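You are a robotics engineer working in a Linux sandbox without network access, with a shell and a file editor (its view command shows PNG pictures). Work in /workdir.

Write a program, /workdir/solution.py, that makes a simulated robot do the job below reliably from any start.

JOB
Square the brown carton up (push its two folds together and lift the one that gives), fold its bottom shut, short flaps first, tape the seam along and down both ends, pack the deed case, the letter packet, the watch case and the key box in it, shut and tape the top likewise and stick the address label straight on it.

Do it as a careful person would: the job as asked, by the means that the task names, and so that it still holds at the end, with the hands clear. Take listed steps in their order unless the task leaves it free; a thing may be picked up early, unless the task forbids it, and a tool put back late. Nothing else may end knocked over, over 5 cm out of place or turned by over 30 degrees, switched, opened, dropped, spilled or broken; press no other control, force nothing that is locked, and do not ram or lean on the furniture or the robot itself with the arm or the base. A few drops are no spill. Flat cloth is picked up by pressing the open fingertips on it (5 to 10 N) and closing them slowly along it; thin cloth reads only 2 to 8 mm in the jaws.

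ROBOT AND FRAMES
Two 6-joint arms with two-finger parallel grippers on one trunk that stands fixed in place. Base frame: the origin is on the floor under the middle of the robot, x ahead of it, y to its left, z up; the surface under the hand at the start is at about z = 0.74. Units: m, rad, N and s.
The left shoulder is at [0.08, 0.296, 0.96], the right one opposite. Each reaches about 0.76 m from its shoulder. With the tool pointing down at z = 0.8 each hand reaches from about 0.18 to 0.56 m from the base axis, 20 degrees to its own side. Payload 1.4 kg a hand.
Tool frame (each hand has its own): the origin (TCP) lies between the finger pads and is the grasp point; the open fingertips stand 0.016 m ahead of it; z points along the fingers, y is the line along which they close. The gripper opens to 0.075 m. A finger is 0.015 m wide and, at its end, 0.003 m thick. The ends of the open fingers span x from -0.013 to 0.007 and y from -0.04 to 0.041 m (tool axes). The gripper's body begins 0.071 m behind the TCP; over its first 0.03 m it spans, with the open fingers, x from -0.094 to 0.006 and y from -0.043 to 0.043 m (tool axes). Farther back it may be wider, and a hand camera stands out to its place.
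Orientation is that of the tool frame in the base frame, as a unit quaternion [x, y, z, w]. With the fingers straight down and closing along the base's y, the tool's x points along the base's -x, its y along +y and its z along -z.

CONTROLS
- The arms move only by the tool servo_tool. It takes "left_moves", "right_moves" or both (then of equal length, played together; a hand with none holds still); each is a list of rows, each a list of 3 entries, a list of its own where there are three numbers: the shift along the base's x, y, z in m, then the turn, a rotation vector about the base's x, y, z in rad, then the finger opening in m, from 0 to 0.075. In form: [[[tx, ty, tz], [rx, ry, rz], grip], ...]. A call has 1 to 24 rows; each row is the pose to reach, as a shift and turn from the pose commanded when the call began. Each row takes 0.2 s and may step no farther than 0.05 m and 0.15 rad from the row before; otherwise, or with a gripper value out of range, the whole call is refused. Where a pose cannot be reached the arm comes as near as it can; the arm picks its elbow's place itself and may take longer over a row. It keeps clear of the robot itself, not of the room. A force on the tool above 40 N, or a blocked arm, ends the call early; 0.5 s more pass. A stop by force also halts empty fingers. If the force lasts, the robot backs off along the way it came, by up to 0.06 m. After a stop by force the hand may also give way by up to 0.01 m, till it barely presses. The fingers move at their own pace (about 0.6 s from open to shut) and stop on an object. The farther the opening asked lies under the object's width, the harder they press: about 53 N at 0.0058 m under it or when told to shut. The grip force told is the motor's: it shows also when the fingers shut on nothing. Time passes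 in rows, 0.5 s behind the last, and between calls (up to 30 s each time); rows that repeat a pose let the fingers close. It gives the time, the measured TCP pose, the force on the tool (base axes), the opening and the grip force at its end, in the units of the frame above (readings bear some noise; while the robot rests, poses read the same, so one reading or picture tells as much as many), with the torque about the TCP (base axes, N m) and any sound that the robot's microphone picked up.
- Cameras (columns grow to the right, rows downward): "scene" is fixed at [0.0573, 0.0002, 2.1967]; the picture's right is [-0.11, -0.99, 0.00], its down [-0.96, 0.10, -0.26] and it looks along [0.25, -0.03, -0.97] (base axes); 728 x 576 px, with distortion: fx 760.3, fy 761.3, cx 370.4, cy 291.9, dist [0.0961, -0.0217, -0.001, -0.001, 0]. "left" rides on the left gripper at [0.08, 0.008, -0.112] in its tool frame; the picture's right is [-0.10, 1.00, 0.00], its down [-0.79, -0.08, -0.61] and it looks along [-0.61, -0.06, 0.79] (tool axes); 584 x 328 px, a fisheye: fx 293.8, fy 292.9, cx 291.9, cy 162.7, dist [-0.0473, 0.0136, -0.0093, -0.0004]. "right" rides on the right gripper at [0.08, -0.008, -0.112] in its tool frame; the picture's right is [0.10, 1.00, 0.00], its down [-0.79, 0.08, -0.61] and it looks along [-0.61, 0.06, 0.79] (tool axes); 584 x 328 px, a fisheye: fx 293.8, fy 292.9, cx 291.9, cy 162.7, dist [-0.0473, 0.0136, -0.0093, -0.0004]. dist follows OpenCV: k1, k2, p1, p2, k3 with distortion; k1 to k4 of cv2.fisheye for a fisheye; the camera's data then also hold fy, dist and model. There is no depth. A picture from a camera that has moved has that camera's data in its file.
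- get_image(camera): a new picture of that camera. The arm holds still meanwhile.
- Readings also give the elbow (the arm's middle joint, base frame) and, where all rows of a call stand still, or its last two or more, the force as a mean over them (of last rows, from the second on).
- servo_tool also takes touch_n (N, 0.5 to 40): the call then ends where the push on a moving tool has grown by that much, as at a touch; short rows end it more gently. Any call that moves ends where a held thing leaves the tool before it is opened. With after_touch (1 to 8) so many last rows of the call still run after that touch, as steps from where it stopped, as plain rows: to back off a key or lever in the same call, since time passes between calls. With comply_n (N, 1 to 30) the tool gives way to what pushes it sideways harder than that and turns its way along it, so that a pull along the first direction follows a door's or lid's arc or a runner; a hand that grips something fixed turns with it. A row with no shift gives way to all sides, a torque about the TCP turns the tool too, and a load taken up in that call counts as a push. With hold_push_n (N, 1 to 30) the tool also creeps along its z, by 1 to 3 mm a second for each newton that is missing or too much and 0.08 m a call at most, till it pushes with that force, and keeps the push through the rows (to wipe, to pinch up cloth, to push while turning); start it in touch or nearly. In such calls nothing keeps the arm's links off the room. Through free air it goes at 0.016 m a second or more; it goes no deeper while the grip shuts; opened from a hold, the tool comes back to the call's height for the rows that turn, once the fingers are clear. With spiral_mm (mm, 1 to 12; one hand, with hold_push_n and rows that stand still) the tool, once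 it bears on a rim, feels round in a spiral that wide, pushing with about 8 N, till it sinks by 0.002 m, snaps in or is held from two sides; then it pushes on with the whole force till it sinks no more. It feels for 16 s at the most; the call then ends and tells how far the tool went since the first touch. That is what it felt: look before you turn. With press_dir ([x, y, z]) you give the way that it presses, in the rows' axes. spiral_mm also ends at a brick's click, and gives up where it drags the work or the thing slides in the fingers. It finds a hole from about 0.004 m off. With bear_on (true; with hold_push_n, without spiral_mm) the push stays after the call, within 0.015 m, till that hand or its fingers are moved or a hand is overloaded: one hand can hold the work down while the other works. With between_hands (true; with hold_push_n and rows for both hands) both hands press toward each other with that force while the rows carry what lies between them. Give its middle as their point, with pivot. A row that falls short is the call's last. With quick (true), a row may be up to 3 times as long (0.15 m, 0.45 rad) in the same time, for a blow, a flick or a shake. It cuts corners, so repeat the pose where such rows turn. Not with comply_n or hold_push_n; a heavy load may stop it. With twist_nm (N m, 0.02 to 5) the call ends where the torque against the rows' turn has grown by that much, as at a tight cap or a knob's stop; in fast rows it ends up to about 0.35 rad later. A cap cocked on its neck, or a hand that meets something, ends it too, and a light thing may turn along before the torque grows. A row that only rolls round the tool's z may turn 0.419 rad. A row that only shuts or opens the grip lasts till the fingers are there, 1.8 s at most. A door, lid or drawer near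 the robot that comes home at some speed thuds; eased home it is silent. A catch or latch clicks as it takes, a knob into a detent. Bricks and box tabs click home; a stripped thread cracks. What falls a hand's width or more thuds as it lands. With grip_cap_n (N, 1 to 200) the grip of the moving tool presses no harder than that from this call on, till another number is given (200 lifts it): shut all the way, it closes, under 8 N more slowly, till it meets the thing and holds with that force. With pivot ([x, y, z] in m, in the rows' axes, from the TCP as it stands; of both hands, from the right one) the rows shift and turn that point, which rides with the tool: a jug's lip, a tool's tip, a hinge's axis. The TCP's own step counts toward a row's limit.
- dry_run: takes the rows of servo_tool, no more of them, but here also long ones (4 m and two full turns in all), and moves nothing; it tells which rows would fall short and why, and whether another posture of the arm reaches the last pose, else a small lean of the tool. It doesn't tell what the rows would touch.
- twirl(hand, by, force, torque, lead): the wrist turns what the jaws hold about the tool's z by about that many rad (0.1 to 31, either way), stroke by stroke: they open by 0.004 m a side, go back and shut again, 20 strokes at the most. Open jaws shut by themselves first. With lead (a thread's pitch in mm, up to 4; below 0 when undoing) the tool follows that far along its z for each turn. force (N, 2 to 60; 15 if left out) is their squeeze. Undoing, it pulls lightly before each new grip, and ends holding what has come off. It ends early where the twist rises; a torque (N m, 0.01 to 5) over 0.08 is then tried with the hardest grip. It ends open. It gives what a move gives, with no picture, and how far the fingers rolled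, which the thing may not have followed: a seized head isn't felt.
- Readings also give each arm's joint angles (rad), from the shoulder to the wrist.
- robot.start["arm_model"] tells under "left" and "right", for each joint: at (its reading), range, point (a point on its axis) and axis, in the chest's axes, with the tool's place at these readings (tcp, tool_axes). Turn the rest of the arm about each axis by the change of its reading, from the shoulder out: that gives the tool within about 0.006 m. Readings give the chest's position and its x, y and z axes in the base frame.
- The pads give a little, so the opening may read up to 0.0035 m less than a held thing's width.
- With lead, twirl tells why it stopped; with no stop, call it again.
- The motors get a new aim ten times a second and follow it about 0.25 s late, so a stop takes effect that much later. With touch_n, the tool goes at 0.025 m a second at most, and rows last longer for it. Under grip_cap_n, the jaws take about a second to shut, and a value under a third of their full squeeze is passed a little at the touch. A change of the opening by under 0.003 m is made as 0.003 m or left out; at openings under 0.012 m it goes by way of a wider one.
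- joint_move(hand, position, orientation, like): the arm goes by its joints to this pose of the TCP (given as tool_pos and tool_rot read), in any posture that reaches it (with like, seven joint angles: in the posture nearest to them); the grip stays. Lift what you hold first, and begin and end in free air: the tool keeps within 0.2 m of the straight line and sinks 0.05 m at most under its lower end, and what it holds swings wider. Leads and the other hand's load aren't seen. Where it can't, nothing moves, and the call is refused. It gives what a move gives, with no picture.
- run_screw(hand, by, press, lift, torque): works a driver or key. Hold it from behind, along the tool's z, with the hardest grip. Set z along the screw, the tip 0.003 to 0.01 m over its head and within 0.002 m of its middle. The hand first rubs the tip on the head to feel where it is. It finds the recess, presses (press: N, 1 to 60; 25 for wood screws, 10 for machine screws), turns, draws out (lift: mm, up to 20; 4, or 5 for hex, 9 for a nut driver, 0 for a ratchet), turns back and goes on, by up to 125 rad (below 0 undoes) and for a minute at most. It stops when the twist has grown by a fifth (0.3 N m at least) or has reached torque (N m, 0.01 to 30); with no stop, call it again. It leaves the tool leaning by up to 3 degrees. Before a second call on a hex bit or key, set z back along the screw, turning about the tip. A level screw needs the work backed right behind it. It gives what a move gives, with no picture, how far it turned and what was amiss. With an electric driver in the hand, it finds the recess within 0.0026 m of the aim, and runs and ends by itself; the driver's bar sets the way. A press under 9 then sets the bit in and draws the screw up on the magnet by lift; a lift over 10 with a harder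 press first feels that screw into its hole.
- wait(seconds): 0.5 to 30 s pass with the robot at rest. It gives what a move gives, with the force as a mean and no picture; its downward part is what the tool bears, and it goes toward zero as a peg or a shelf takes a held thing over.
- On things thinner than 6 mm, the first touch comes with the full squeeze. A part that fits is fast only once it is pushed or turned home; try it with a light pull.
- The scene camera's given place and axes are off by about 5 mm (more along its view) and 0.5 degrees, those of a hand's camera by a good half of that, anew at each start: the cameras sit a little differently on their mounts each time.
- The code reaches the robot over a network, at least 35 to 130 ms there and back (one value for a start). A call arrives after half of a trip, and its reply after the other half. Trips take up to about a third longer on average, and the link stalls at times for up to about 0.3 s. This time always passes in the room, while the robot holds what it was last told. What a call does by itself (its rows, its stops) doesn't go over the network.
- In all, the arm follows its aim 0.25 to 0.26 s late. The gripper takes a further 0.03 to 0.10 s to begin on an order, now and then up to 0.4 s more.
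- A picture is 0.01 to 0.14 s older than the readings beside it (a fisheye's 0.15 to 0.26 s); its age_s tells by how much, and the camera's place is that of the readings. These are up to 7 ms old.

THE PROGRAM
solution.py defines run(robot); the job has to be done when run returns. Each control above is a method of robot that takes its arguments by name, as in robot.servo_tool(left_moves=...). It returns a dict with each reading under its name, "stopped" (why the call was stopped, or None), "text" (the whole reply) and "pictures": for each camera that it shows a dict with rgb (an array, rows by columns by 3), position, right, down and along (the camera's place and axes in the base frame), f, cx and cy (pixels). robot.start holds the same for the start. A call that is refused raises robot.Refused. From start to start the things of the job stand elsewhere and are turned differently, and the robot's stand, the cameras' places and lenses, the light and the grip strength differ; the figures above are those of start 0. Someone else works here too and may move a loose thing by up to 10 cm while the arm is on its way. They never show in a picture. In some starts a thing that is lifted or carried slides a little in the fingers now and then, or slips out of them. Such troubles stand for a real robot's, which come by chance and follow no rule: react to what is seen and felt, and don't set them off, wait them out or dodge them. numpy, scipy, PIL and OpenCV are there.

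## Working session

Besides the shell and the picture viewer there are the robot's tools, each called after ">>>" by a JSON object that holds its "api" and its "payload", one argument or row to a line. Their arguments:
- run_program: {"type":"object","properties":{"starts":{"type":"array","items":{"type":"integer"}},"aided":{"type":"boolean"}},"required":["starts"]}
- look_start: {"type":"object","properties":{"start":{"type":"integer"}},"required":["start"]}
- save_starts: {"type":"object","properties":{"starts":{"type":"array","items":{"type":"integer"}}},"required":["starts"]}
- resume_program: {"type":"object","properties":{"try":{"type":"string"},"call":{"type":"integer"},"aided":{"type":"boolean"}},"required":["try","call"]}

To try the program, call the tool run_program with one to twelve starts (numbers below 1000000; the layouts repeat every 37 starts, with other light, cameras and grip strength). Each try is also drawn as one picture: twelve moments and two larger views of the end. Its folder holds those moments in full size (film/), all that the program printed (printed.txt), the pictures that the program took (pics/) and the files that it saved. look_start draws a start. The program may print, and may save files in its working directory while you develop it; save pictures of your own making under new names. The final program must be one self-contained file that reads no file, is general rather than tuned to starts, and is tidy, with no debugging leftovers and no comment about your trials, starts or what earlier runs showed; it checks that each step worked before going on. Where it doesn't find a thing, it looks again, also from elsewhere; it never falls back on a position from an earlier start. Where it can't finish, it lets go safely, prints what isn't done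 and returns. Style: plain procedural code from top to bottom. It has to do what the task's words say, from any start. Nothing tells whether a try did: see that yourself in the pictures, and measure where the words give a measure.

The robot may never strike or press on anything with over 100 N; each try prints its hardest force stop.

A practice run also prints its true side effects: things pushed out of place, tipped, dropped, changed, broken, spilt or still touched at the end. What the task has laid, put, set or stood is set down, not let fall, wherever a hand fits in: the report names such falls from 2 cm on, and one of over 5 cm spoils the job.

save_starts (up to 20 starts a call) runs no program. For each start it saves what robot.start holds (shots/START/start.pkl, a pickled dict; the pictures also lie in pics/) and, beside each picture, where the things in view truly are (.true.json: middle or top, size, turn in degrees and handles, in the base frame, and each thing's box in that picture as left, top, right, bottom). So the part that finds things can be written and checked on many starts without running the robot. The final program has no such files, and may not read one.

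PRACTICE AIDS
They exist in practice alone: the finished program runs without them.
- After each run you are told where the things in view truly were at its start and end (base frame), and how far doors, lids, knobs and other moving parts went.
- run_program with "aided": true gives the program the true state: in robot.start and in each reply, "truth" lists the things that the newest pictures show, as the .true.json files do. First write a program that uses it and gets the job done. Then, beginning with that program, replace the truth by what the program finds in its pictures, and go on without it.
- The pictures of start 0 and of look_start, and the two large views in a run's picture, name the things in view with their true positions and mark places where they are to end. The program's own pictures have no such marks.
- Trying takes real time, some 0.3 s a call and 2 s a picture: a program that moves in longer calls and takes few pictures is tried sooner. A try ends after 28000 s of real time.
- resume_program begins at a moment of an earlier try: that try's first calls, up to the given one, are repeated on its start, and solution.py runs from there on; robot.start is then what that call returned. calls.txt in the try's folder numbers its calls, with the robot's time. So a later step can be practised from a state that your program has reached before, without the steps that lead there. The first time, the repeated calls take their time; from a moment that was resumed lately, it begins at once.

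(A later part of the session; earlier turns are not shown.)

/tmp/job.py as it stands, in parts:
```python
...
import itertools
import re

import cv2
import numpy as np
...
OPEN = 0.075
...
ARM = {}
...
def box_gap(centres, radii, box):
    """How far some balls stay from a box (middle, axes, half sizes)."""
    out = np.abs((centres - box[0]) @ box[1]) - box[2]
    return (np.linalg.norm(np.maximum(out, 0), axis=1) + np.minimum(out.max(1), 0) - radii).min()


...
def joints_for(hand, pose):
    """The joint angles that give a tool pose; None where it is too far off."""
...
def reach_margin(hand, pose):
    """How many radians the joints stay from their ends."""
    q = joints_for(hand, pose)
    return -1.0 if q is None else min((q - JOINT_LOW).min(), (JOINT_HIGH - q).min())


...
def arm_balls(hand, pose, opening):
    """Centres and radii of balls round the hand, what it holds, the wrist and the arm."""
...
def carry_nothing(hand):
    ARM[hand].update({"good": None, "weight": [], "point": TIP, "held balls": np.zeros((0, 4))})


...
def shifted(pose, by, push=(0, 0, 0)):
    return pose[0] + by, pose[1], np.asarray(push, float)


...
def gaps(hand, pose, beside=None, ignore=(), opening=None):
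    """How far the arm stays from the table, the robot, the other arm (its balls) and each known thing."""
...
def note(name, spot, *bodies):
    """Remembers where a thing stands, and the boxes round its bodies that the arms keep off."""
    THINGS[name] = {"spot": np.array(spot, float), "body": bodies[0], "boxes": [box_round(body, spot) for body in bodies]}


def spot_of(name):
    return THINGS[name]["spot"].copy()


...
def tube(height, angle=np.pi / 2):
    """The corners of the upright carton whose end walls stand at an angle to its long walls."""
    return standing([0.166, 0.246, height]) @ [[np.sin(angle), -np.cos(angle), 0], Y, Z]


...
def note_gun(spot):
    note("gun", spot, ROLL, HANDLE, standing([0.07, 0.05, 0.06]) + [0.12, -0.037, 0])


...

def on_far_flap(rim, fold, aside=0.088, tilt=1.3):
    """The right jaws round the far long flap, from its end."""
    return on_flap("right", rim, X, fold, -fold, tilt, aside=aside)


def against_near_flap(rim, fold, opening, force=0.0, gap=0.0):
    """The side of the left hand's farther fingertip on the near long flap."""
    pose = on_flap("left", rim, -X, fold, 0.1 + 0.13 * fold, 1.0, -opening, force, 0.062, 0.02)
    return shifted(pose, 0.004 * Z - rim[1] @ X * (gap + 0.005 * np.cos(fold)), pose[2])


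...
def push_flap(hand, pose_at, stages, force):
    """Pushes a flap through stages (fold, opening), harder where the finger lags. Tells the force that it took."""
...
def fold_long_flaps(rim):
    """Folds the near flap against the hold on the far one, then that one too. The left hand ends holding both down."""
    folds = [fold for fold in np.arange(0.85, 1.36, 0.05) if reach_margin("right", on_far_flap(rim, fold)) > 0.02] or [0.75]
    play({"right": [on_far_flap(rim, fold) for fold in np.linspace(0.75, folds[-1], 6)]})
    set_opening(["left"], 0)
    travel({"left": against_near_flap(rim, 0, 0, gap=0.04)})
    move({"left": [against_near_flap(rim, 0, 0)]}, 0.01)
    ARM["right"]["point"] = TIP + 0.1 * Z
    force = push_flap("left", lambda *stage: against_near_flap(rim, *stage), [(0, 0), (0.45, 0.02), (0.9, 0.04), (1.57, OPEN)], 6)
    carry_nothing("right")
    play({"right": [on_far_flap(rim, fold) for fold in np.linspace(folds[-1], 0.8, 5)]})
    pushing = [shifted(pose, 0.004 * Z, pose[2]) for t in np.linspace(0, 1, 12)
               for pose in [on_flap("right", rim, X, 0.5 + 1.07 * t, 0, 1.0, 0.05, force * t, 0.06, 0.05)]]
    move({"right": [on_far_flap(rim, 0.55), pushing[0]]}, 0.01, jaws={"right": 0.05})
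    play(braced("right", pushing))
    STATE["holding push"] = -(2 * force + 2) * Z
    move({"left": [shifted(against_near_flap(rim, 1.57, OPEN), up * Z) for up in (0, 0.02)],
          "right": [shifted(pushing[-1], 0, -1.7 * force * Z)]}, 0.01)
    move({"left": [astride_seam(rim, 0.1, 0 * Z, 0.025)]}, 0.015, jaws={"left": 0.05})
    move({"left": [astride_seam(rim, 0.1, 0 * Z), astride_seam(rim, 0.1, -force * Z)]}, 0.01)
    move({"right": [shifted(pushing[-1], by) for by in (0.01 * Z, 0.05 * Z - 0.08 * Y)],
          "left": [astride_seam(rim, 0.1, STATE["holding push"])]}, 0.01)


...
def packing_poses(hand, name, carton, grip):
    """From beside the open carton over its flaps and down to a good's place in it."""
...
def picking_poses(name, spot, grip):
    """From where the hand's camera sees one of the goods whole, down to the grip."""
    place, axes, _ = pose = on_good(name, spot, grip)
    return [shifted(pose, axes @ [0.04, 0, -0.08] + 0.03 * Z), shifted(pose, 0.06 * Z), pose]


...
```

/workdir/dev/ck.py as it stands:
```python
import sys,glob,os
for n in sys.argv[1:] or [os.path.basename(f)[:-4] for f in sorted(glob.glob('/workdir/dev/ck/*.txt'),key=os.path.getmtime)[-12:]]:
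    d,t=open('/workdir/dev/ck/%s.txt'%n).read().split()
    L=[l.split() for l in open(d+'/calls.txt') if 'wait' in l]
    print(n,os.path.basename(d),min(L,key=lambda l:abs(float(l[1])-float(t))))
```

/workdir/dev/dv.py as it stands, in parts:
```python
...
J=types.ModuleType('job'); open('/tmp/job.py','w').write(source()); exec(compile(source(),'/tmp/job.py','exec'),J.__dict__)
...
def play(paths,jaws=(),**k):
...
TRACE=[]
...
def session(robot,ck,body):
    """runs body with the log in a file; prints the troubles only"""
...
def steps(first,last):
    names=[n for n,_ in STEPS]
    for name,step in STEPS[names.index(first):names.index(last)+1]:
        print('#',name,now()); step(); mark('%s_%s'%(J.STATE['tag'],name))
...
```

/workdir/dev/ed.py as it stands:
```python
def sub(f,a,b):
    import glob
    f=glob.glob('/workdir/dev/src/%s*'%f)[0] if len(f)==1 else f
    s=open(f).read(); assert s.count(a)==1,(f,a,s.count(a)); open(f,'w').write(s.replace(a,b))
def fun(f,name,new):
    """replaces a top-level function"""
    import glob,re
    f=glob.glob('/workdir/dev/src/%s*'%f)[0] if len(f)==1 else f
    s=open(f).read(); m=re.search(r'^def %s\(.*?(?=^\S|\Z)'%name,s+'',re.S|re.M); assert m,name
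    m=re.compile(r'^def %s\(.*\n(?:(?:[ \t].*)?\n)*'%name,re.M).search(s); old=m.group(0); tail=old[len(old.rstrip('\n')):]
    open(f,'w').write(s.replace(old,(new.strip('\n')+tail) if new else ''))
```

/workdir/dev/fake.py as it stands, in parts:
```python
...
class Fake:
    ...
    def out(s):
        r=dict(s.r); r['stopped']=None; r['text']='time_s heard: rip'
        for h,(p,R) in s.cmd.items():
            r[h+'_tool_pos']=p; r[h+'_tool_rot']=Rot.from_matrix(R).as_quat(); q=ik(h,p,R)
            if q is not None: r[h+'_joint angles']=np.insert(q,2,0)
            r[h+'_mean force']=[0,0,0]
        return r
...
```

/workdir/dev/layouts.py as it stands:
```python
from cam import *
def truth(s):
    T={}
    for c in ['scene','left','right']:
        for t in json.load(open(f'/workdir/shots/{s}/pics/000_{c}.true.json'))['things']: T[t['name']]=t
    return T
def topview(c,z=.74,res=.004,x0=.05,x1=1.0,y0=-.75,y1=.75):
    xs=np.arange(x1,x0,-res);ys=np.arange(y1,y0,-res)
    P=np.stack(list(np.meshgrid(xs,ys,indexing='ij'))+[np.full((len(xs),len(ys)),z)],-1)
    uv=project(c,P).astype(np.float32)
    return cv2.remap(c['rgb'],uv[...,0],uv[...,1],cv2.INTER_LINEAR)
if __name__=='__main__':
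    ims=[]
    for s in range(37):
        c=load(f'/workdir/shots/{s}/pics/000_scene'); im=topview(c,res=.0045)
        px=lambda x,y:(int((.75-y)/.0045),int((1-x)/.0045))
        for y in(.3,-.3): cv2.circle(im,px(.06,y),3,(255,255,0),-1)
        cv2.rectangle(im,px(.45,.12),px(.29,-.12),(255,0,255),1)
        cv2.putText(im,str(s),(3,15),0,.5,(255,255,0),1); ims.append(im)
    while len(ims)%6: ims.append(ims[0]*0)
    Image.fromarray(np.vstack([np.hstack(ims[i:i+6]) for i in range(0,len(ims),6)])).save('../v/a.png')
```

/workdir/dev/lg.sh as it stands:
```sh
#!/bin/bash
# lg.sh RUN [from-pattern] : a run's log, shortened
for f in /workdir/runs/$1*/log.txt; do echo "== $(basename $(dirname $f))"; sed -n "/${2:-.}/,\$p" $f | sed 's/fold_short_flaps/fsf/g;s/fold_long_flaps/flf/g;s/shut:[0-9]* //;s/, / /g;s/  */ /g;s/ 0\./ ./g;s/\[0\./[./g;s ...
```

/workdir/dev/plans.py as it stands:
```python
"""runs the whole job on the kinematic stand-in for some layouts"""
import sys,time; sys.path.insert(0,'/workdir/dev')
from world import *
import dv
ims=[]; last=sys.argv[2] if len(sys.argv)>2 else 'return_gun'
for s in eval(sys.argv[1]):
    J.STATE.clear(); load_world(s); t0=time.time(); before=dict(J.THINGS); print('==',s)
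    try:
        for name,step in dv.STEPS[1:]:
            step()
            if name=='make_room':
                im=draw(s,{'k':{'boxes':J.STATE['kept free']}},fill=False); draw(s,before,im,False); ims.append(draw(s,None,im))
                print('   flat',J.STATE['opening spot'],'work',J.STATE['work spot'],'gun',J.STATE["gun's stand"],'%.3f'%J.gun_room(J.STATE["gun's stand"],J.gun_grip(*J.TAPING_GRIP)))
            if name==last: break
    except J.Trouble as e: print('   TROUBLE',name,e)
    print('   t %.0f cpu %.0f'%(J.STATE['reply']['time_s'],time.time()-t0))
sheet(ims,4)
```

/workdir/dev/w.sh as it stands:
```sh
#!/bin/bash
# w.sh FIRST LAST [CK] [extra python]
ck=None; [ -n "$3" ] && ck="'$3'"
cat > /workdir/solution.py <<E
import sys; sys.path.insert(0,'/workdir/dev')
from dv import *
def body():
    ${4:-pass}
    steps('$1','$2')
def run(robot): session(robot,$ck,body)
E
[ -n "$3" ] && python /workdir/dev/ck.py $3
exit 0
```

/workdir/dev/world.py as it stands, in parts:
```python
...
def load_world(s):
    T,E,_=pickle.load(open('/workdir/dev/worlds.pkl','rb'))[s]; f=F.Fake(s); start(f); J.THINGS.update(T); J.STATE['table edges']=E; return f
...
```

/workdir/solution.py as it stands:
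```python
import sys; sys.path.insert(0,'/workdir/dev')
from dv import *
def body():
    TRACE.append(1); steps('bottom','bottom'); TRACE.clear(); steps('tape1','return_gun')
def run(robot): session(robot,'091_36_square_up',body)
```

```bash
cd /workdir && cat > /tmp/t.py <<'E'
import sys; sys.path.insert(0,'/workdir/dev')
from world import *
load_world(22)
for n in J.BERTHS:
  for h,s in J.SIDE.items():
    g=(0,.2,s*max(0,J.BERTHS[n][1]+.022*s))
    P=J.packing_poses(h,n,np.array([.405,0,0]),g)
    print(n,h,g[2],[round(J.reach_margin(h,p),2) for p in P], J.joints_for(h,P[0]), J.joints_for(h,P[1]))
E
python /tmp/t.py
```

```text
deed case left 0.051000000000000004 [np.float64(0.51), np.float64(0.58), np.float64(0.43), np.float64(0.42), np.float64(0.67), np.float64(0.79)] [ 0.017  0.343  1.828  0.967  1.371 -1.553] [ 0.157 -0.009  1.865  0.959  1.419 -1.419]
deed case right -0.007000000000000003 [np.float64(0.51), np.float64(0.58), np.float64(0.45), np.float64(0.45), np.float64(0.69), np.float64(0.79)] [ 0.017  0.343  1.828  0.967  1.371 -1.553] [ 0.157 -0.009  1.865  0.959  1.419 -1.419]
letter packet left 0.016 [np.float64(0.58), np.float64(0.64), np.float64(0.48), np.float64(0.52), np.float64(0.55), np.float64(0.66)] [ 0.087  0.36   1.855  0.909  1.372 -1.482] [ 0.237  0.01   1.895  0.899  1.445 -1.343]
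letter packet right 0 [np.float64(0.58), np.float64(0.64), np.float64(0.5), np.float64(0.54), np.float64(0.56), np.float64(0.66)] [ 0.087  0.36   1.855  0.909  1.372 -1.482] [ 0.237  0.01   1.895  0.899  1.445 -1.343]
watch case left 0.020999999999999998 [np.float64(0.61), np.float64(0.61), np.float64(0.45), np.float64(0.49), np.float64(0.45), np.float64(0.57)] [ 0.14   0.354  1.83   0.93   1.373 -1.428] [ 0.296  0.024  1.85   0.924  1.465 -1.286]
watch case right 0 [np.float64(0.61), np.float64(0.61), np.float64(0.47), np.float64(0.51), np.float64(0.46), np.float64(0.57)] [ 0.14   0.354  1.83   0.93   1.373 -1.428] [ 0.296  0.024  1.85   0.924  1.465 -1.286]
key box left 0.020999999999999998 [np.float64(0.63), np.float64(0.64), np.float64(0.47), np.float64(0.45), np.float64(0.59), np.float64(0.71)] [ 0.147  0.363  1.843  0.906  1.373 -1.421] [ 0.304  0.028  1.869  0.9    1.468 -1.279]
key box right 0 [np.float64(0.63), np.float64(0.64), np.float64(0.5), np.float64(0.48), np.float64(0.6), np.float64(0.71)] [ 0.147  0.363  1.843  0.906  1.373 -1.421] [ 0.304  0.028  1.869  0.9    1.468 -1.279]
```

```bash
cd /workdir && cat dev/world.py && cat > /tmp/t.py <<'E'
import sys; sys.path.insert(0,'/workdir/dev')
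from world import *
load_world(22); J.note('carton',[.405,0,0],J.tube(J.ONE_END_SHUT)); J.note_gun([.25,-.46,1])
for n in J.BERTHS:
  names=['table','plate']+[k for k,t in J.THINGS.items() if k!=n for b in t['boxes']]
  for h,s in J.SIDE.items():
   if s*J.spot_of(n)[1]>0:
    for t in (0,np.pi):
      g=(t,.2,s*max(0,J.BERTHS[n][1]+.022*s))
      P=J.picking_poses(n,J.spot_of(n),g)
      print(n,J.spot_of(n),h,t,[float(round(J.reach_margin(h,p),2)) for p in P],[[(a,round(float(b),3)) for a,b in zip(names,J.gaps(h,p,None,[n],.075)) if b<.02] for p in P], J.joints_for(h,P[2]))
E
python /tmp/t.py
```

```text
"""layouts from the truth, and a drawing of THINGS"""
import sys,pickle; sys.path.insert(0,'/workdir/dev')
from dv import *
import fake as F, cv2
from layouts import truth
from PIL import Image
def build(s):
    f=F.Fake(s); J.STATE.clear(); J.begin(f); v=J.view_of('scene',f.start['pictures']['scene']); J.find_table(v); J.find_poster(v); T=truth(s); miss=[]
    for n,(size,_) in J.GOODS.items():
        if n in T: J.note(n,[*T[n]['centre'][:2],rad(T[n]['yaw'])],J.standing(size))
        elif not J.find_good(n,[v]): miss.append(n)
    t=T['address label']; J.note('feeder',[*t['centre'][:2],J.wrap(rad(t['yaw']+90))],J.standing(J.FEEDER)+.026*X,J.standing([*J.LABEL,.0002])+J.FEEDER*Z)
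    if 'brown carton' in T: t=T['brown carton']; J.note('carton',[*t['centre'][:2],J.wrap(rad(t['yaw']+90))],J.FLAT)
    else: J.find_lying_carton(v)
    if 'red tape gun' in T: t=T['red tape gun']; J.note_gun([*t['centre'][:2],rad(t['yaw'])])
    else:
        c=J.spot_of('carton'); g=np.array([J.STATE['table edges'][0,0]+.21,c[1]-.3,.05])
        while J.clearance('gun',g,J.THINGS['carton']['boxes'])<.025: g[1]-=.005
        J.note_gun(g)
    return dict(J.THINGS),J.STATE['table edges'],miss
def load_world(s):
    T,E,_=pickle.load(open('/workdir/dev/worlds.pkl','rb'))[s]; f=F.Fake(s); start(f); J.THINGS.update(T); J.STATE['table edges']=E; return f
K=300
def px(p): return (np.stack([.8-p[...,1],.95-p[...,0]],-1)*K).astype(np.int32)
COL={'carton':(200,160,90),'gun':(255,90,0),'feeder':(0,0,0),'poster':(255,255,255),'deed case':(150,0,30),'letter packet':(255,150,220),'watch case':(0,0,255),'key box':(0,110,0)}
def draw(tag,things=None,im=None,fill=True):
    if im is None:
        im=np.full((int(.85*K),int(1.6*K),3),90,np.uint8); a,b=px(J.STATE['table edges']); cv2.rectangle(im,a,b,(130,180,170),-1); cv2.putText(im,str(tag),(3,15),0,.5,(255,255,0),1)
        cv2.drawMarker(im,px(np.array([.41,0])),(255,0,255),0,8)
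    for n,t in (things or J.THINGS).items():
        for m,A,h in t['boxes']:
            q=px(m+np.array([[-1,-1,0],[-1,1,0],[1,1,0],[1,-1,0]])*h@A.T)
            cv2.fillPoly(im,[q],COL.get(n,(255,0,255))) if fill else cv2.polylines(im,[q],True,COL.get(n,(255,0,255)),2)
    cv2.drawMarker(im,px(np.array([.41,0])),(255,0,255),0,8)
    return im
def sheet(ims,cols=4):
    ims=ims+[ims[0]*0]*(-len(ims)%cols); Image.fromarray(np.vstack([np.hstack(ims[i:i+cols]) for i in range(0,len(ims),cols)])).save('/workdir/v/a.png')
if __name__=='__main__':
    W=[];ims=[]; K=200
    for s in range(37):
        W.append(build(s)); ims.append(draw(s))
        if W[-1][2]: print(s,W[-1][2])
    pickle.dump(W,open('/workdir/dev/worlds.pkl','wb')); sheet(ims,6)
deed case [ 0.419 -0.409 -2.094] right 0 [0.11, 0.25, 0.25] [[], [], [('table', 0.019), ('gun', -0.008)]] [-0.287  0.641  1.815  0.732  1.765  1.812]
deed case [ 0.419 -0.409 -2.094] right 3.141592653589793 [0.55, 0.71, 0.71] [[], [], [('table', 0.019), ('gun', -0.007)]] [-0.303  0.617  1.859  0.621  1.376 -1.346]
letter packet [ 0.258  0.456 -1.745] left 0 [-0.45, -0.31, -0.31] [[], [('plate', 0.005)], [('table', 0.007), ('plate', 0.005)]] [-0.611  0.309  2.447  0.528  1.43  -2.367]
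letter packet [ 0.258  0.456 -1.745] left 3.141592653589793 [0.67, 0.72, 0.64] [[('plate', 0.016)], [], [('table', 0.007)]] [-0.717  0.331  2.414  0.24   1.696  0.669]
watch case [0.403 0.448 1.187] left 0 [0.72, 0.81, 1.01] [[], [('feeder', 0.018), ('feeder', -0.0)], [('table', 0.015), ('feeder', -0.003), ('feeder', -0.007)]] [-0.452  0.656  1.812  0.524  1.704  0.725]
watch case [0.403 0.448 1.187] left 3.141592653589793 [-0.37, -0.26, -0.26] [[], [('feeder', 0.011)], [('table', 0.015), ('feeder', 0.009), ('feeder', -0.002)]] [-0.358  0.613  1.889  0.776  1.424 -2.323]
key box [0.563 0.284 1.676] left 0 [-0.03, 0.26, 0.4] [[], [('poster', 0.011), ('poster', 0.008)], [('table', 0.009), ('poster', -0.006), ('poster', 0.007), ('feeder', 0.017)]] [-0.018  1.123  0.947  1.089  1.77   1.66 ]
key box [0.563 0.284 1.676] left 3.141592653589793 [0.16, 0.3, 0.49] [[], [('poster', 0.008), ('poster', 0.003)], [('table', 0.009), ('poster', -0.013), ('poster', 0.002)]] [ 0.081  1.138  0.916  1.05   1.374 -1.382]
```

```bash
cd /workdir && dev/w.sh pack return_gun 099_36_turn_over
```

```text
099_36_turn_over 099_start36 ['332', '516.5', 's', 'wait']
```

>>> {"api": "resume_program", "payload": {
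  "try": "099_start36",
  "call": 332,
  "aided": true
}}

```text
start 36: the program ran to its end; ended at 918 s after 206 calls; force stops 0; side effects: cp carton right top is still touched; cp carton front top is still touched; cp gun is still touched; picture: runs/100_start36/film.png
truly, at the start (base frame, m): deed case middle [0.474, -0.37, 0.758], turned -39.0 degrees; brown carton inside top [0.39, 0.174, 0.823], turned -100.0 degrees; letter packet middle [0.293, 0.429, 0.752], turned -104.0 degrees; watch case middle [0.303, 0.592, 0.756], turned 78.0 degrees; key box middle [0.4, 0.414, 0.753], turned -67.0 degrees; address label middle [0.579, 0.429, 0.815], turned -61.0 degrees; brown carton back bottom flap middle [0.315, 0.026, 0.751], turned to 0.0 degrees (shut 90.0, open 0.0); brown carton right bottom flap middle [0.312, -0.015, 0.745], turned to -0.0 degrees (shut 90.0, open 0.0); brown carton back wall middle [0.405, 0.009, 0.751], turned to 178.0 degrees (shut 90.0, open 0.0); brown carton front bottom flap middle [0.344, 0.183, 0.742], turned to 0.0 degrees (shut 90.0, open 0.0); brown carton left bottom flap middle [0.355, 0.222, 0.748], turned to 0.0 degrees (shut 90.0, open 0.0); brown carton back top flap middle [0.495, -0.007, 0.751], turned to 0.0 degrees (shut 90.0, open 0.0); brown carton left wall middle [0.441, 0.206, 0.748], turned to 2.0 degrees (shut 90.0, open 0.0); brown carton front top flap middle [0.524, 0.15, 0.742], turned to 0.0 degrees (shut 90.0, open 0.0); brown carton left top flap middle [0.527, 0.19, 0.748], turned to 0.0 degrees (shut 90.0, open 0.0); red tape gun middle [0.508, -0.207, 0.769], turned -5.0 degrees
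truly, at the end (base frame, m): brown carton middle [0.36, -0.001, 0.792], turned 89.0 degrees; key box middle [0.475, 0.0, 0.796], turned -91.0 degrees; address label middle [0.579, 0.429, 0.815], turned -61.0 degrees; brown carton right top flap middle [0.446, 0.081, 0.838], turned to 91.7 degrees (shut 90.0, open 0.0); red tape gun middle [0.446, -0.04, 1.054], turned -3.0 degrees; brown carton right wall middle [0.445, 0.122, 0.792], turned to 87.6 degrees (shut 90.0, open 0.0); brown carton front top flap middle [0.401, -0.002, 0.843], turned to 90.5 degrees (shut 90.0, open 0.0); brown carton back top flap middle [0.512, 0.002, 0.882], turned to 17.4 degrees (shut 90.0, open 0.0); brown carton back wall middle [0.524, 0.001, 0.792], turned to 92.4 degrees (shut 90.0, open 0.0); brown carton back bottom flap middle [0.483, 0.002, 0.742], turned to 90.0 degrees (shut 90.0, open 0.0); brown carton left top flap middle [0.439, -0.082, 0.832], turned to 99.5 degrees (shut 90.0, open 0.0); brown carton left bottom flap middle [0.439, -0.081, 0.745], turned to 89.7 degrees (shut 90.0, open 0.0); leaflet middle [0.747, 0.111, 0.873], turned -101.0 degrees; label feeder middle [0.602, 0.442, 0.777], turned -61.0 degrees
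truly, parts that move: brown carton back bottom flap turns from 90 (shut) to 0 (open) degrees: 0 at the start, -0.3 to 90.3 on the way, 90 at the end; brown carton right bottom flap turns from 90 (shut) to 0 (open) degrees: -0 at the start, -0 to 172 on the way, 89.9 at the end; brown carton back wall turns from 90 (shut) to 0 (open) degrees: 178 at the start, 87.7 to 178 on the way, 92.4 at the end; brown carton front bottom flap turns from 90 (shut) to 0 (open) degrees: 0 at the start, -0.5 to 90.3 on the way, 90 at the end; brown carton left bottom flap turns from 90 (shut) to 0 (open) degrees: 0 at the start, 0 to 100.7 on the way, 89.7 at the end; brown carton back top flap turns from 90 (shut) to 0 (open) degrees: 0 at the start, -1.2 to 70.7 on the way, 17.4 at the end; brown carton left wall turns from 90 (shut) to 0 (open) degrees: 2 at the start, 2 to 92.3 on the way, 87.6 at the end; brown carton front top flap turns from 90 (shut) to 0 (open) degrees: 0 at the start, -3.6 to 90.5 on the way, 90.5 at the end
  !! t788 tape_once no tape came off the roll tape_once:1512 lay_strip:1460
  !! t832 tape_once no tape came off the roll tape_once:1512 lay_strip:1460
  !! t875 tape_once no tape came off the roll tape_once:1512 lay_strip:1460
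  !! t918 tape_once no tape came off the roll tape_once:1512 lay_strip:1460
FAILED t918 Trouble('no tape came off the roll') body:5 steps:243 tape_seam:1522 tape_once:1512 lay_strip:1460
```

```bash
cd /workdir && dev/lg.sh 100 . 190 | head -70
```

```text
== 100_start36
# pack t516
 find deed case scene None err False
 find deed case scene [ .478 -.369 -.675] 1.00 err (array([4. 1.]) 0)
 find deed case scene [ .478 -.369 -.675] 1.00 err (array([4. 1.]) 0)
 drag right [array([ .472 -.368 .842])]
 aside deed case [ .478 -.369 -.675] [ .54 -.4 -.675]
 find deed case scene [ .537 -.395 -.687] .99 err (array([4. 3.]) 1)
 carton t541 90 [.403 .004 .002] .94 [ .515 .678 6.891 200. ] true ([.398 .0 .748] 90.0) lb 90 fb 90 bb 90 lt -1
 find deed case right [ .535 -.404 -.694] 1.00 err (array([ 2. -6.]) 0)
 carton t559 90 [.403 .004 .001] .94 [ .49 .692 6.797 200. ] true ([.398 .0 .748] 90.0) lb 90 fb 90 bb 90 lt -1
 find letter packet scene [.298 .426 1.321] .80 err (array([ 5. -3.]) 0)
 carton t573 90 [ .402 .005 -.001] .96 [ .468 1.048 6.563 200. ] true None rb 90 fb 90 bb 90 lt -1
 find letter packet left [ .302 .434 -1.831] .54 err (array([9. 5.]) -1)
 carton t596 90 [.403 .003 .002] .98 [ .466 .754 6.162 200. ] true ([.398 .0 .748] 90.0) rb 90 bb 90
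 find watch case scene [.308 .589 1.356] 1.00 err (array([ 5. -3.]) 0)
 carton t609 90 [.403 .004 .001] .87 [ .434 .691 6.116 200. ] true ([.398 .0 .748] 90.0) lb 90 fb 90 lt -1
 find watch case left [.312 .6 1.349] .82 err (array([9. 8.]) -1)
 carton t632 90 [.403 .004 .002] .91 [ .538 .614 6.828 200. ] true ([.398 .0 .748] 90.0) rb 90 fb 90 bb 90
 find key box scene [ .405 .411 -1.176] 1.00 err (array([ 5. -3.]) 0)
 carton t645 90 [.403 .004 .001] .88 [ .439 .692 6.107 200. ] true None lb 90 fb 90 bb 90 lt -1
 find key box left [ .408 .413 -1.182] .75 err (array([ 8. -1.]) -1)
 carton t661 90 [ .403 .004 -.001] .97 [ .42 .893 5.81 200. ] true None rb 90 fb 90 bb 90
# top t674
 carton t674 90 [.403 .004 .001] .86 [ .429 .683 6.091 200. ] true None lb 90 fb 90 bb 90 lt -1
 carton t679 90 [ .403 .003 -. ] .95 [ .399 1.202 5.464 200. ] true None lb 90 fb 90 bb 90 lt -1
 flap right 6.0 N
 flap left 5.9 N
 flap left 6.0 N
 carton t750 90 [ .447 .002 -.027] .95 [ .473 1.036 6.855 200. ] true None lb 90 lt 100 rt 90 ft 90 bt 40
# tape2 t751
 find gun scene [ .298 -.436 .668] .96 err (array([8. 7.]) 2)
 find gun right [ .295 -.444 .674] 1.00 err (array([ 5. -1.]) 3)
 grip (array([ .175 -.035 -. ]) np.float64(0.9585843373493976) 1328)
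 !! t788 tape_once no tape came off the roll tape_once:1512 lay_strip:1460
 find gun scene [ .303 -.431 .727] .99 err (array([7. 7.]) 3)
 find gun right [ .301 -.438 .729] .99 err (array([ 5. -.]) 3)
 grip (array([ .206 -.031 . ]) np.float64(0.9632352941176471) 1360)
 !! t832 tape_once no tape came off the roll tape_once:1512 lay_strip:1460
 find gun scene [ .305 -.426 .776] .98 err (array([7. 6.]) 2)
 find gun right [ .302 -.433 .777] 1.00 err (array([ 4. -1.]) 3)
 grip (array([ .176 -.031 -. ]) np.float64(0.9637681159420289) 1380)
 !! t875 tape_once no tape came off the roll tape_once:1512 lay_strip:1460
 find gun scene [ .308 -.421 .823] 1.00 err (array([6. 7.]) 2)
 find gun right [ .306 -.428 .824] .99 err (array([ 4. -.]) 2)
 grip (array([ .171 -.034 -. ]) np.float64(0.9436823104693141) 1385)
 !! t918 tape_once no tape came off the roll tape_once:1512 lay_strip:1460
FAILED t918 Trouble('no tape came off the roll') body:5 steps:243 tape_seam:1522 tape_once:1512 lay_strip:1460
end C [.36 -.001 .792] yaw 89.0 tilt 90 | babo 90 | bato 17 | frto 90 | lebo 90 | leto 100 | lewa 88 | rito 92 | riwa 88
```

View /workdir/runs/100_start36/film.png

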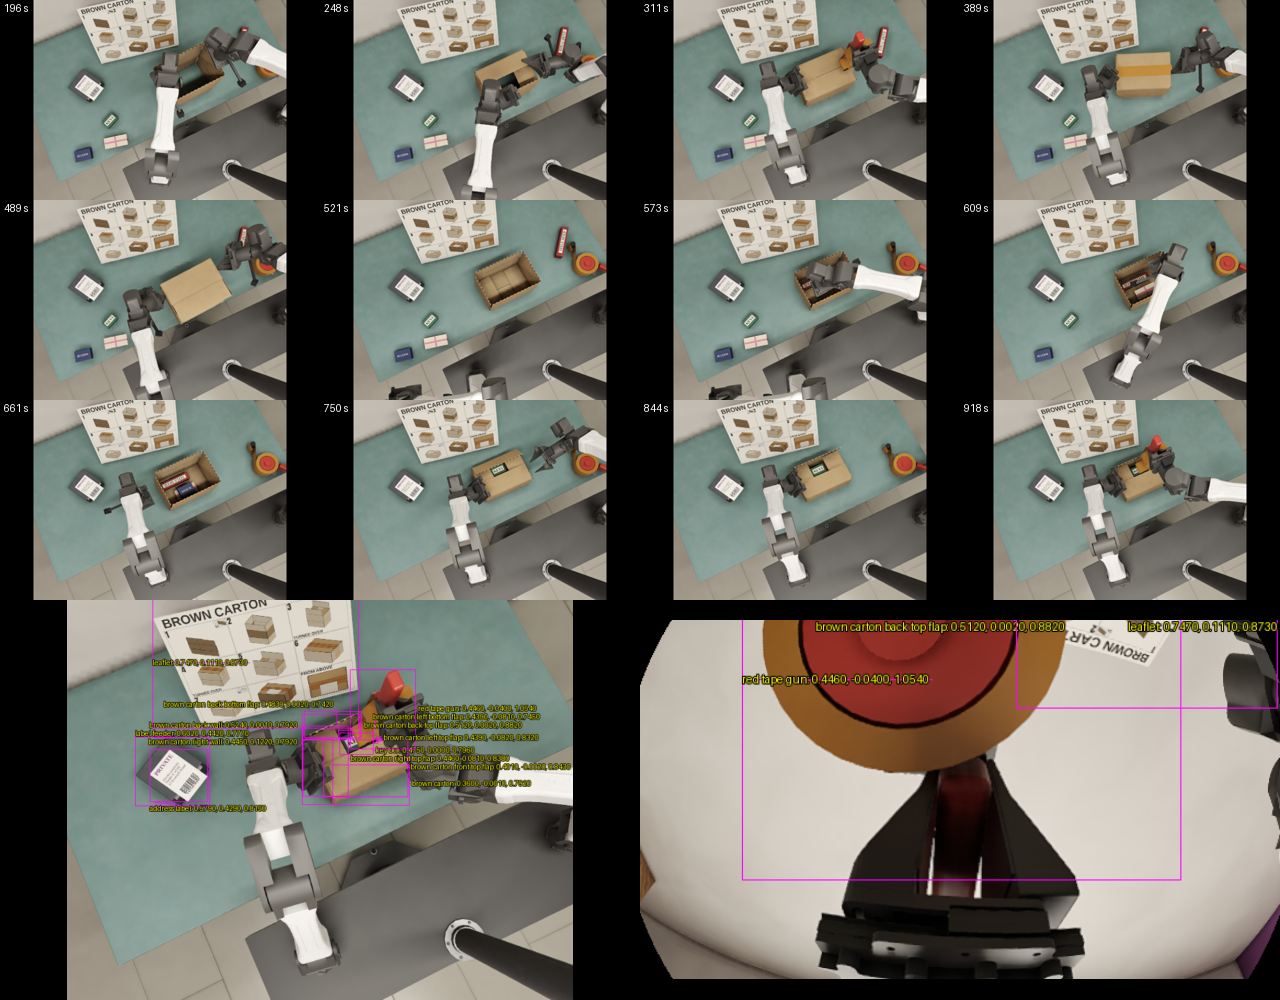

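```bash
cd /workdir && dev/w.sh top top 100_36_pack "TRACE.append(1)"
```

```text
100_36_pack 100_start36 ['413', '674.5', 's', 'wait']
```

>>> {"api": "resume_program", "payload": {
  "try": "100_start36",
  "call": 413,
  "aided": true
}}

```text
start 36: the program ran to its end; ended at 756 s after 79 calls; force stops 0; side effects: cp carton front top is still touched; picture: runs/101_start36/film.png
truly, at the start (base frame, m): deed case middle [0.474, -0.37, 0.758], turned -39.0 degrees; brown carton inside top [0.39, 0.174, 0.823], turned -100.0 degrees; letter packet middle [0.293, 0.429, 0.752], turned -104.0 degrees; watch case middle [0.303, 0.592, 0.756], turned 78.0 degrees; key box middle [0.4, 0.414, 0.753], turned -67.0 degrees; address label middle [0.579, 0.429, 0.815], turned -61.0 degrees; brown carton back bottom flap middle [0.315, 0.026, 0.751], turned to 0.0 degrees (shut 90.0, open 0.0); brown carton right bottom flap middle [0.312, -0.015, 0.745], turned to -0.0 degrees (shut 90.0, open 0.0); brown carton back wall middle [0.405, 0.009, 0.751], turned to 178.0 degrees (shut 90.0, open 0.0); brown carton front bottom flap middle [0.344, 0.183, 0.742], turned to 0.0 degrees (shut 90.0, open 0.0); brown carton left bottom flap middle [0.355, 0.222, 0.748], turned to 0.0 degrees (shut 90.0, open 0.0); brown carton back top flap middle [0.495, -0.007, 0.751], turned to 0.0 degrees (shut 90.0, open 0.0); brown carton left wall middle [0.441, 0.206, 0.748], turned to 2.0 degrees (shut 90.0, open 0.0); brown carton front top flap middle [0.524, 0.15, 0.742], turned to 0.0 degrees (shut 90.0, open 0.0); brown carton left top flap middle [0.527, 0.19, 0.748], turned to 0.0 degrees (shut 90.0, open 0.0); red tape gun middle [0.508, -0.207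, 0.769], turned -5.0 degrees
truly, at the end (base frame, m): brown carton middle [0.351, 0.003, 0.792], turned 84.0 degrees; deed case middle [0.474, 0.03, 0.765], turned 85.0 degrees; letter packet middle [0.401, 0.003, 0.759], turned 85.0 degrees; watch case middle [0.4, 0.006, 0.787], turned -95.0 degrees; key box middle [0.466, -0.004, 0.796], turned -95.0 degrees; address label middle [0.579, 0.429, 0.815], turned -61.0 degrees; brown carton right top flap middle [0.443, 0.078, 0.839], turned to 90.0 degrees (shut 90.0, open 0.0); brown carton right wall middle [0.445, 0.119, 0.792], turned to 87.7 degrees (shut 90.0, open 0.0); brown carton left top flap middle [0.424, -0.084, 0.832], turned to 99.8 degrees (shut 90.0, open 0.0); brown carton front top flap middle [0.392, -0.001, 0.843], turned to 90.3 degrees (shut 90.0, open 0.0); brown carton left wall middle [0.421, -0.124, 0.792], turned to 87.7 degrees (shut 90.0, open 0.0); brown carton back top flap middle [0.489, -0.005, 0.874], turned to 40.5 degrees (shut 90.0, open 0.0); brown carton front bottom flap middle [0.392, -0.001, 0.742], turned to 90.0 degrees (shut 90.0, open 0.0); brown carton left bottom flap middle [0.424, -0.083, 0.745], turned to 89.7 degrees (shut 90.0, open 0.0); brown carton back wall middle [0.515, -0.007, 0.792], turned to 92.3 degrees (shut 90.0, open 0.0); brown carton back bottom flap middle [0.474, -0.003, 0.742], turned to 90.0 degrees (shut 90.0, open 0.0)
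truly, parts that move: brown carton back bottom flap turns from 90 (shut) to 0 (open) degrees: 0 at the start, 0 to 90.2 on the way, 90 at the end; brown carton right bottom flap turns from 90 (shut) to 0 (open) degrees: -0 at the start, -0 to 96.4 on the way, 89.8 at the end; brown carton back wall turns from 90 (shut) to 0 (open) degrees: 178 at the start, 92.3 to 178 on the way, 92.3 at the end; brown carton front bottom flap turns from 90 (shut) to 0 (open) degrees: 0 at the start, 0 to 90.3 on the way, 90 at the end; brown carton left bottom flap turns from 90 (shut) to 0 (open) degrees: 0 at the start, 0 to 90 on the way, 89.7 at the end; brown carton back top flap turns from 90 (shut) to 0 (open) degrees: 0 at the start, -0.8 to 70.7 on the way, 40.5 at the end; brown carton left wall turns from 90 (shut) to 0 (open) degrees: 2 at the start, 2 to 87.7 on the way, 87.7 at the end; brown carton front top flap turns from 90 (shut) to 0 (open) degrees: 0 at the start, 0 to 90.3 on the way, 90.3 at the end
# END t756
```

```bash
cd /workdir && dev/lg.sh 101 . 210 | sed 's/ [lrfb]b 90//g' | tail -32
```

```text
 flap right 6.0 N
 > fsf:1264 r[ 1 0 -1] w0.041 l[0 3 1] w0.003 t702 [-1.3 1.1 3.3] [-.5 .3 -.1] a [87.6] l[.394 -.117 .792] r[.402 .127 .792] lt 100 rt 1
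 > fsf:1265 r[ 1 -1 5] w0.041 l[1 3 1] w0.003 t704 [-2.2 1.2 1.9] [1.5 .3 .7] a [87.6] l[.394 -.117 .792] r[.402 .127 .792] lt 100 rt 1
 > fsf:1268 travel:374 r[ 1 -1 1] w0.041 t707 [-1.5 .8 .4] [-1.4 1.1 .6] a [87.6] l[.394 -.117 .792] r[.402 .127 .792] lt 100 rt 1
 > fsf:1269 r[ 1 -2 0] w0.041 t709 [-3.1 1.1 2.8] [-.1 -.6 -.2] a [87.6] l[.394 -.117 .792] r[.402 .127 .792] lt 100 rt 1
 > pinch:1303 set_opening:293 r[-2 -1 0] w0.003 t710 [-.8 .6 2.3] [.7 1.0 -.4] a [87.6] l[.398 -.118 .792] r[.402 .126 .792] lt 100 rt 1
 > fsf:1271 set_opening:293 l[0 2 0] w0.014 t711 [-.1 .1 .0] [.0 .4 -.1] a [87.6] l[.399 -.118 .792] r[.402 .126 .792] lt 100 rt 1
 > fsf:1272 fold_short_flap:1256 l[0 7 1] w0.014 t713 [-.6 2.5 .1] [.2 -.4 -.7] a [87.6] l[.399 -.119 .792] r[.4 .125 .792] lt 100 rt 9
 > fold_short_flap:1257 push_flap:1240 l[-3 8 0] w0.030 r[0 0 0] w0.003 t714 [.6 4.2 -1.1] [.7 -4.7 .0] a [87.6] l[.403 -.121 .792] r[.397 .123 .793] lt 100 rt 24
 > fold_short_flap:1257 push_flap:1245 l[-4 4 -1] w0.030 r[1 1 1] w0.003 t715 [.3 4.1 .2] [-.6 -5.4 -1.2] a [87.6] l[.404 -.121 .793] r[.397 .123 .793] lt 100 rt 28
 > fold_short_flap:1257 push_flap:1240 l[-2 5 -1] w0.041 r[1 1 0] w0.003 t718 [-1.5 3.1 2.8] [-.7 -2.7 -1.3] a [87.6] l[.404 -.121 .792] r[.397 .123 .792] lt 100 rt 46
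 > fold_short_flap:1257 push_flap:1240 l[0 1 4] w0.041 r[ 0 -1 0] w0.003 t720 [-.2 -.2 12.1] [-.6 -.3 -.1] a [87.6] l[.402 -.121 .792] r[.397 .122 .792] lt 100 rt 89
 flap left 6.1 N
 > fsf:1273 r[-2 -1 -1] w0.003 t722 [.1 -.4 5.2] [.7 -1.8 1.2] a [87.6] l[.398 -.12 .792] r[.397 .124 .792] lt 100 rt 93 bt 40
 > fsf:1274 l[ 1 0 -1] w0.041 t725 [-.1 .3 -.5] [.9 -2.2 2.3] a [87.6] l[.398 -.12 .792] r[.397 .124 .792] lt 100 rt 91 bt 40
 > flf:1281 r[-1 0 0] w0.003 t726 [-.6 -.8 -.6] [-2.8 -1.6 .9] a [87.6] l[.4 -.118 .792] r[.397 .125 .792] lt 100 rt 89 bt 70
 > flf:1282 set_opening:293 l[1 0 0] w0.000 t728 [.1 .6 -.7] [-1.3 -.9 1.1] a [87.6] l[.4 -.118 .792] r[.397 .125 .792] lt 100 rt 89 bt 70
 > flf:1283 travel:374 l[2 0 4] w0.000 t732 [-.3 -.1 .4] [-.3 -.2 .8] a [87.6] l[.4 -.118 .792] r[.397 .125 .792] lt 100 rt 89 bt 70
 > flf:1284 l[-1 1 0] w0.000 t734 [-2.3 -.4 .4] [.8 -.4 .9] a [87.6] l[.4 -.118 .792] r[.397 .125 .792] lt 100 rt 89 ft 3 bt 70
 > flf:1286 push_flap:1240 l[4 2 1] w0.019 r[-3 0 -1] w0.003 t735 [-5.1 3.3 5.7] [6.4 -.2 .0] a [87.6] l[.401 -.119 .792] r[.4 .125 .792] lt 100 rt 89 ft 26 bt 70
 > flf:1286 push_flap:1240 l[2 2 1] w0.040 r[-2 0 -2] w0.003 t737 [-2.7 1.7 4.4] [1.9 -2.3 1.6] a [87.6] l[.402 -.119 .792] r[.403 .124 .792] lt 100 rt 89 ft 51 bt 70
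 > flf:1286 push_flap:1240 l[ 3 -13 20] w0.075 r[ 13 -10 -2] w0.003 t739 [-12.0 9.9 21.2] [5.6 -7.0 .0] a [87.6] l[.414 -.127 .792] r[.44 .115 .792] lt 100 rt 89 ft 54 bt 71
 flap left 6.0 N
 > flf:1288 r[15 -7 1] w0.003 t741 [-4.8 .8 10.5] [4.0 -4.6 .3] a [87.7] l[.417 -.124 .796] r[.443 .119 .792] lt 100 rt 89 ft 70 bt 48
 > flf:1291 r[ 4 -2 2] w0.050 t744 [-4.4 .0 8.7] [-.1 -.9 1.1] a [87.7] l[.419 -.124 .792] r[.445 .118 .792] lt 100 rt 89 ft 70 bt 44
 > flf:1292 r[-9 -1 0] w0.049 l[2 1 0] w0.075 t747 [.2 -1.6 4.0] [-3.8 -1.0 9.4] a [87.7] l[.421 -.124 .792] r[.445 .119 .792] lt 100 rt 90 ft 90 bt 68
 > flf:1294 l[0 1 0] w0.075 r[-10 0 -1] w0.049 t748 [-.3 .0 -1.0] [-4.6 -2.3 12.9] a [87.7] l[.421 -.124 .792] r[.445 .119 .792] lt 100 rt 90 ft 90 bt 68
 > flf:1296 l[1 1 1] w0.050 t750 [-.9 -.9 .2] [-4.6 -3.2 13.8] a [87.7] l[.421 -.124 .792] r[.445 .119 .792] lt 100 rt 90 ft 90 bt 68
 > flf:1297 l[ 0 -3 4] w0.050 t752 [.1 .1 8.3] [-4.2 -2.3 14.0] a [87.7] l[.421 -.124 .792] r[.445 .119 .792] lt 100 rt 90 ft 90 bt 68
 > flf:1298 r[-1 0 -1] w0.050 l[ 0 -3 3] w0.050 t755 [1.3 .4 18.0] [.0 -.6 .7] a [87.7] l[.421 -.124 .792] r[.445 .119 .792] lt 100 rt 90 ft 90 bt 40
 carton t755 90 [ .438 -.001 -.098] .91 [ .551 .798 7.36 200. ] true None lt 100 rt 90 ft 90 bt 40
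# END t756
```

```bash
cd /workdir && cat > /tmp/t.py <<'E'
import sys; sys.path.insert(0,'/workdir/dev')
from world import *
load_world(22)
def gap(rim,pose):
    c,r=J.arm_balls(R,pose,.003); out=[]
    for a in np.linspace(0,1.57,19):
        A=J.rot([0,a,0]); box=(rim[0]+[-.08,0,0]+A@[0,0,.04],A,np.array([.002,.122,.04])); out.append(J.box_gap(c[4:],r[4:],box))
    return min(out),np.argmin(out)*5
for H in (J.BOTH_ENDS_SHUT,J.ONE_END_SHUT):
 for w in ((.405,0),(.43,0),(.385,-.03)):
  rim=(np.array([*w,.74+H]),np.eye(3))
  for aside,tilt in ((.088,1.3),(.098,1.3),(.098,1.45),(.098,1.57)):
    print(H,w,aside,tilt,' | '.join('%.2f: %3.0f@%d m%.2f t%.0f'%(f,1000*gap(rim,p)[0],gap(rim,p)[1],J.reach_margin(R,p),1000*J.gaps(R,p)[0]) for f in (0,.75,1.05,1.35) for p in [J.on_far_flap(rim,f,aside,tilt)]))
E
python /tmp/t.py
```

```text
0.1052 (0.405, 0) 0.088 1.3 0.00:  74@65 m0.26 t77 | 0.75:  14@50 m0.35 t78 | 1.05:  -1@70 m0.37 t78 | 1.35: -11@85 m-0.10 t59
0.1052 (0.405, 0) 0.098 1.3 0.00:  75@65 m0.25 t77 | 0.75:  21@65 m0.32 t78 | 1.05:   4@70 m0.35 t78 | 1.35:  -3@85 m-0.10 t59
0.1052 (0.405, 0) 0.098 1.45 0.00:  73@65 m0.10 t54 | 0.75:  24@65 m0.14 t61 | 1.05:   9@75 m0.16 t66 | 1.35:   3@85 m-0.05 t57
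0.1052 (0.405, 0) 0.098 1.57 0.00:  72@65 m0.01 t37 | 0.75:  26@70 m0.02 t49 | 1.05:  13@75 m-0.04 t58 | 1.35:   7@85 m-0.15 t55
0.1052 (0.43, 0) 0.088 1.3 0.00:  74@65 m0.25 t77 | 0.75:  14@50 m0.34 t78 | 1.05:  -1@70 m0.37 t78 | 1.35: -11@85 m-0.01 t59
0.1052 (0.43, 0) 0.098 1.3 0.00:  75@65 m0.25 t77 | 0.75:  21@65 m0.31 t78 | 1.05:   4@70 m0.34 t78 | 1.35:  -3@85 m0.00 t59
0.1052 (0.43, 0) 0.098 1.45 0.00:  73@65 m0.10 t54 | 0.75:  24@65 m0.14 t61 | 1.05:   9@75 m0.15 t66 | 1.35:   3@85 m0.04 t57
0.1052 (0.43, 0) 0.098 1.57 0.00:  72@65 m0.01 t37 | 0.75:  26@70 m0.02 t49 | 1.05:  13@75 m0.02 t58 | 1.35:   7@85 m-0.06 t55
0.1052 (0.385, -0.03) 0.088 1.3 0.00:  74@65 m0.24 t77 | 0.75:  14@50 m0.28 t78 | 1.05:  -1@70 m0.29 t78 | 1.35: -11@85 m-0.15 t59
0.1052 (0.385, -0.03) 0.098 1.3 0.00:  75@65 m0.24 t77 | 0.75:  21@65 m0.25 t78 | 1.05:   4@70 m0.26 t78 | 1.35:  -3@85 m-0.12 t59
0.1052 (0.385, -0.03) 0.098 1.45 0.00:  73@65 m0.09 t54 | 0.75:  24@65 m0.08 t61 | 1.05:   9@75 m0.07 t66 | 1.35:   3@85 m0.02 t57
0.1052 (0.385, -0.03) 0.098 1.57 0.00:  72@65 m-1.05 t37 | 0.75:  26@70 m-0.53 t49 | 1.05:  13@75 m-0.43 t44 | 1.35:   7@85 m-0.36 t19
0.1836 (0.405, 0) 0.088 1.3 0.00:  74@65 m0.26 t156 | 0.75:  14@50 m0.35 t156 | 1.05:  -1@70 m0.38 t156 | 1.35: -11@85 m0.24 t138
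0.1836 (0.405, 0) 0.098 1.3 0.00:  75@65 m0.25 t156 | 0.75:  21@65 m0.32 t156 | 1.05:   4@70 m0.35 t156 | 1.35:  -3@85 m0.25 t138
0.1836 (0.405, 0) 0.098 1.45 0.00:  73@65 m0.10 t133 | 0.75:  24@65 m0.14 t140 | 1.05:   9@75 m0.16 t145 | 1.35:   3@85 m0.17 t136
0.1836 (0.405, 0) 0.098 1.57 0.00:  72@65 m0.01 t116 | 0.75:  26@70 m0.02 t127 | 1.05:  13@75 m0.02 t136 | 1.35:   7@85 m0.02 t134
0.1836 (0.43, 0) 0.088 1.3 0.00:  74@65 m0.25 t156 | 0.75:  14@50 m0.34 t156 | 1.05:  -1@70 m0.37 t156 | 1.35: -11@85 m0.30 t138
0.1836 (0.43, 0) 0.098 1.3 0.00:  75@65 m0.25 t156 | 0.75:  21@65 m0.31 t156 | 1.05:   4@70 m0.34 t156 | 1.35:  -3@85 m0.31 t138
0.1836 (0.43, 0) 0.098 1.45 0.00:  73@65 m0.10 t133 | 0.75:  24@65 m0.14 t140 | 1.05:   9@75 m0.15 t145 | 1.35:   3@85 m0.16 t136
0.1836 (0.43, 0) 0.098 1.57 0.00:  72@65 m0.01 t116 | 0.75:  26@70 m0.02 t127 | 1.05:  13@75 m0.02 t136 | 1.35:   7@85 m0.02 t134
0.1836 (0.385, -0.03) 0.088 1.3 0.00:  74@65 m0.24 t156 | 0.75:  14@50 m0.28 t156 | 1.05:  -1@70 m0.29 t156 | 1.35: -11@85 m0.24 t138
0.1836 (0.385, -0.03) 0.098 1.3 0.00:  75@65 m0.24 t156 | 0.75:  21@65 m0.25 t156 | 1.05:   4@70 m0.26 t156 | 1.35:  -3@85 m0.26 t138
0.1836 (0.385, -0.03) 0.098 1.45 0.00:  73@65 m0.09 t133 | 0.75:  24@65 m0.08 t140 | 1.05:   9@75 m0.07 t145 | 1.35:   3@85 m0.07 t136
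0.1836 (0.385, -0.03) 0.098 1.57 0.00:  72@65 m-1.05 t116 | 0.75:  26@70 m-0.72 t127 | 1.05:  13@75 m-0.62 t122 | 1.35:   7@85 m-0.53 t97
```

```bash
cd /workdir && cat > /tmp/e.py <<'E'
import sys; sys.path.insert(0,'/workdir/dev')
from ed import *
sub('f','''    force = push_flap("left", lambda *stage: against_near_flap(rim, *stage), [(0, 0), (0.45, 0.02), (0.9, 0.04), (1.57, OPEN)], 6)
    carry_nothing("right")
    play({"right": [on_far_flap(rim, fold) for fold in np.linspace(folds[-1], 0.8, 5)]})
''','''    force = push_flap("left", partial(against_near_flap, rim), [(0, 0), (0.3, 0.013), (0.55, 0.025)], 6)
    play({"right": [shifted(on_far_flap(rim, fold), 0, ARM["right"]["aim"][2]) for fold in np.linspace(folds[-1], 0.7, 6)]})
    force = push_flap("left", partial(against_near_flap, rim), [(0.55, 0.025), (0.9, 0.04), (1.57, OPEN)], force)
    carry_nothing("right")
''')
sub('f','aside=0.088, tilt=1.3','aside=0.093, tilt=1.3')
sub('a','import re\n','import re\nfrom functools import partial\n')
E
python /tmp/e.py && python dev/plans.py '[36]' 2>&1 | tail -3; cat > solution.py <<'E'
import sys; sys.path.insert(0,'/workdir/dev')
from dv import *
def body():
    TRACE.append(1); steps('top','top'); TRACE.clear()
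    steps('tape2','return_gun')
def run(robot): session(robot,'100_36_pack',body)
E
```

```text
  flap left 6.0 N
  flap left 6.0 N
   t 836 cpu 12
```

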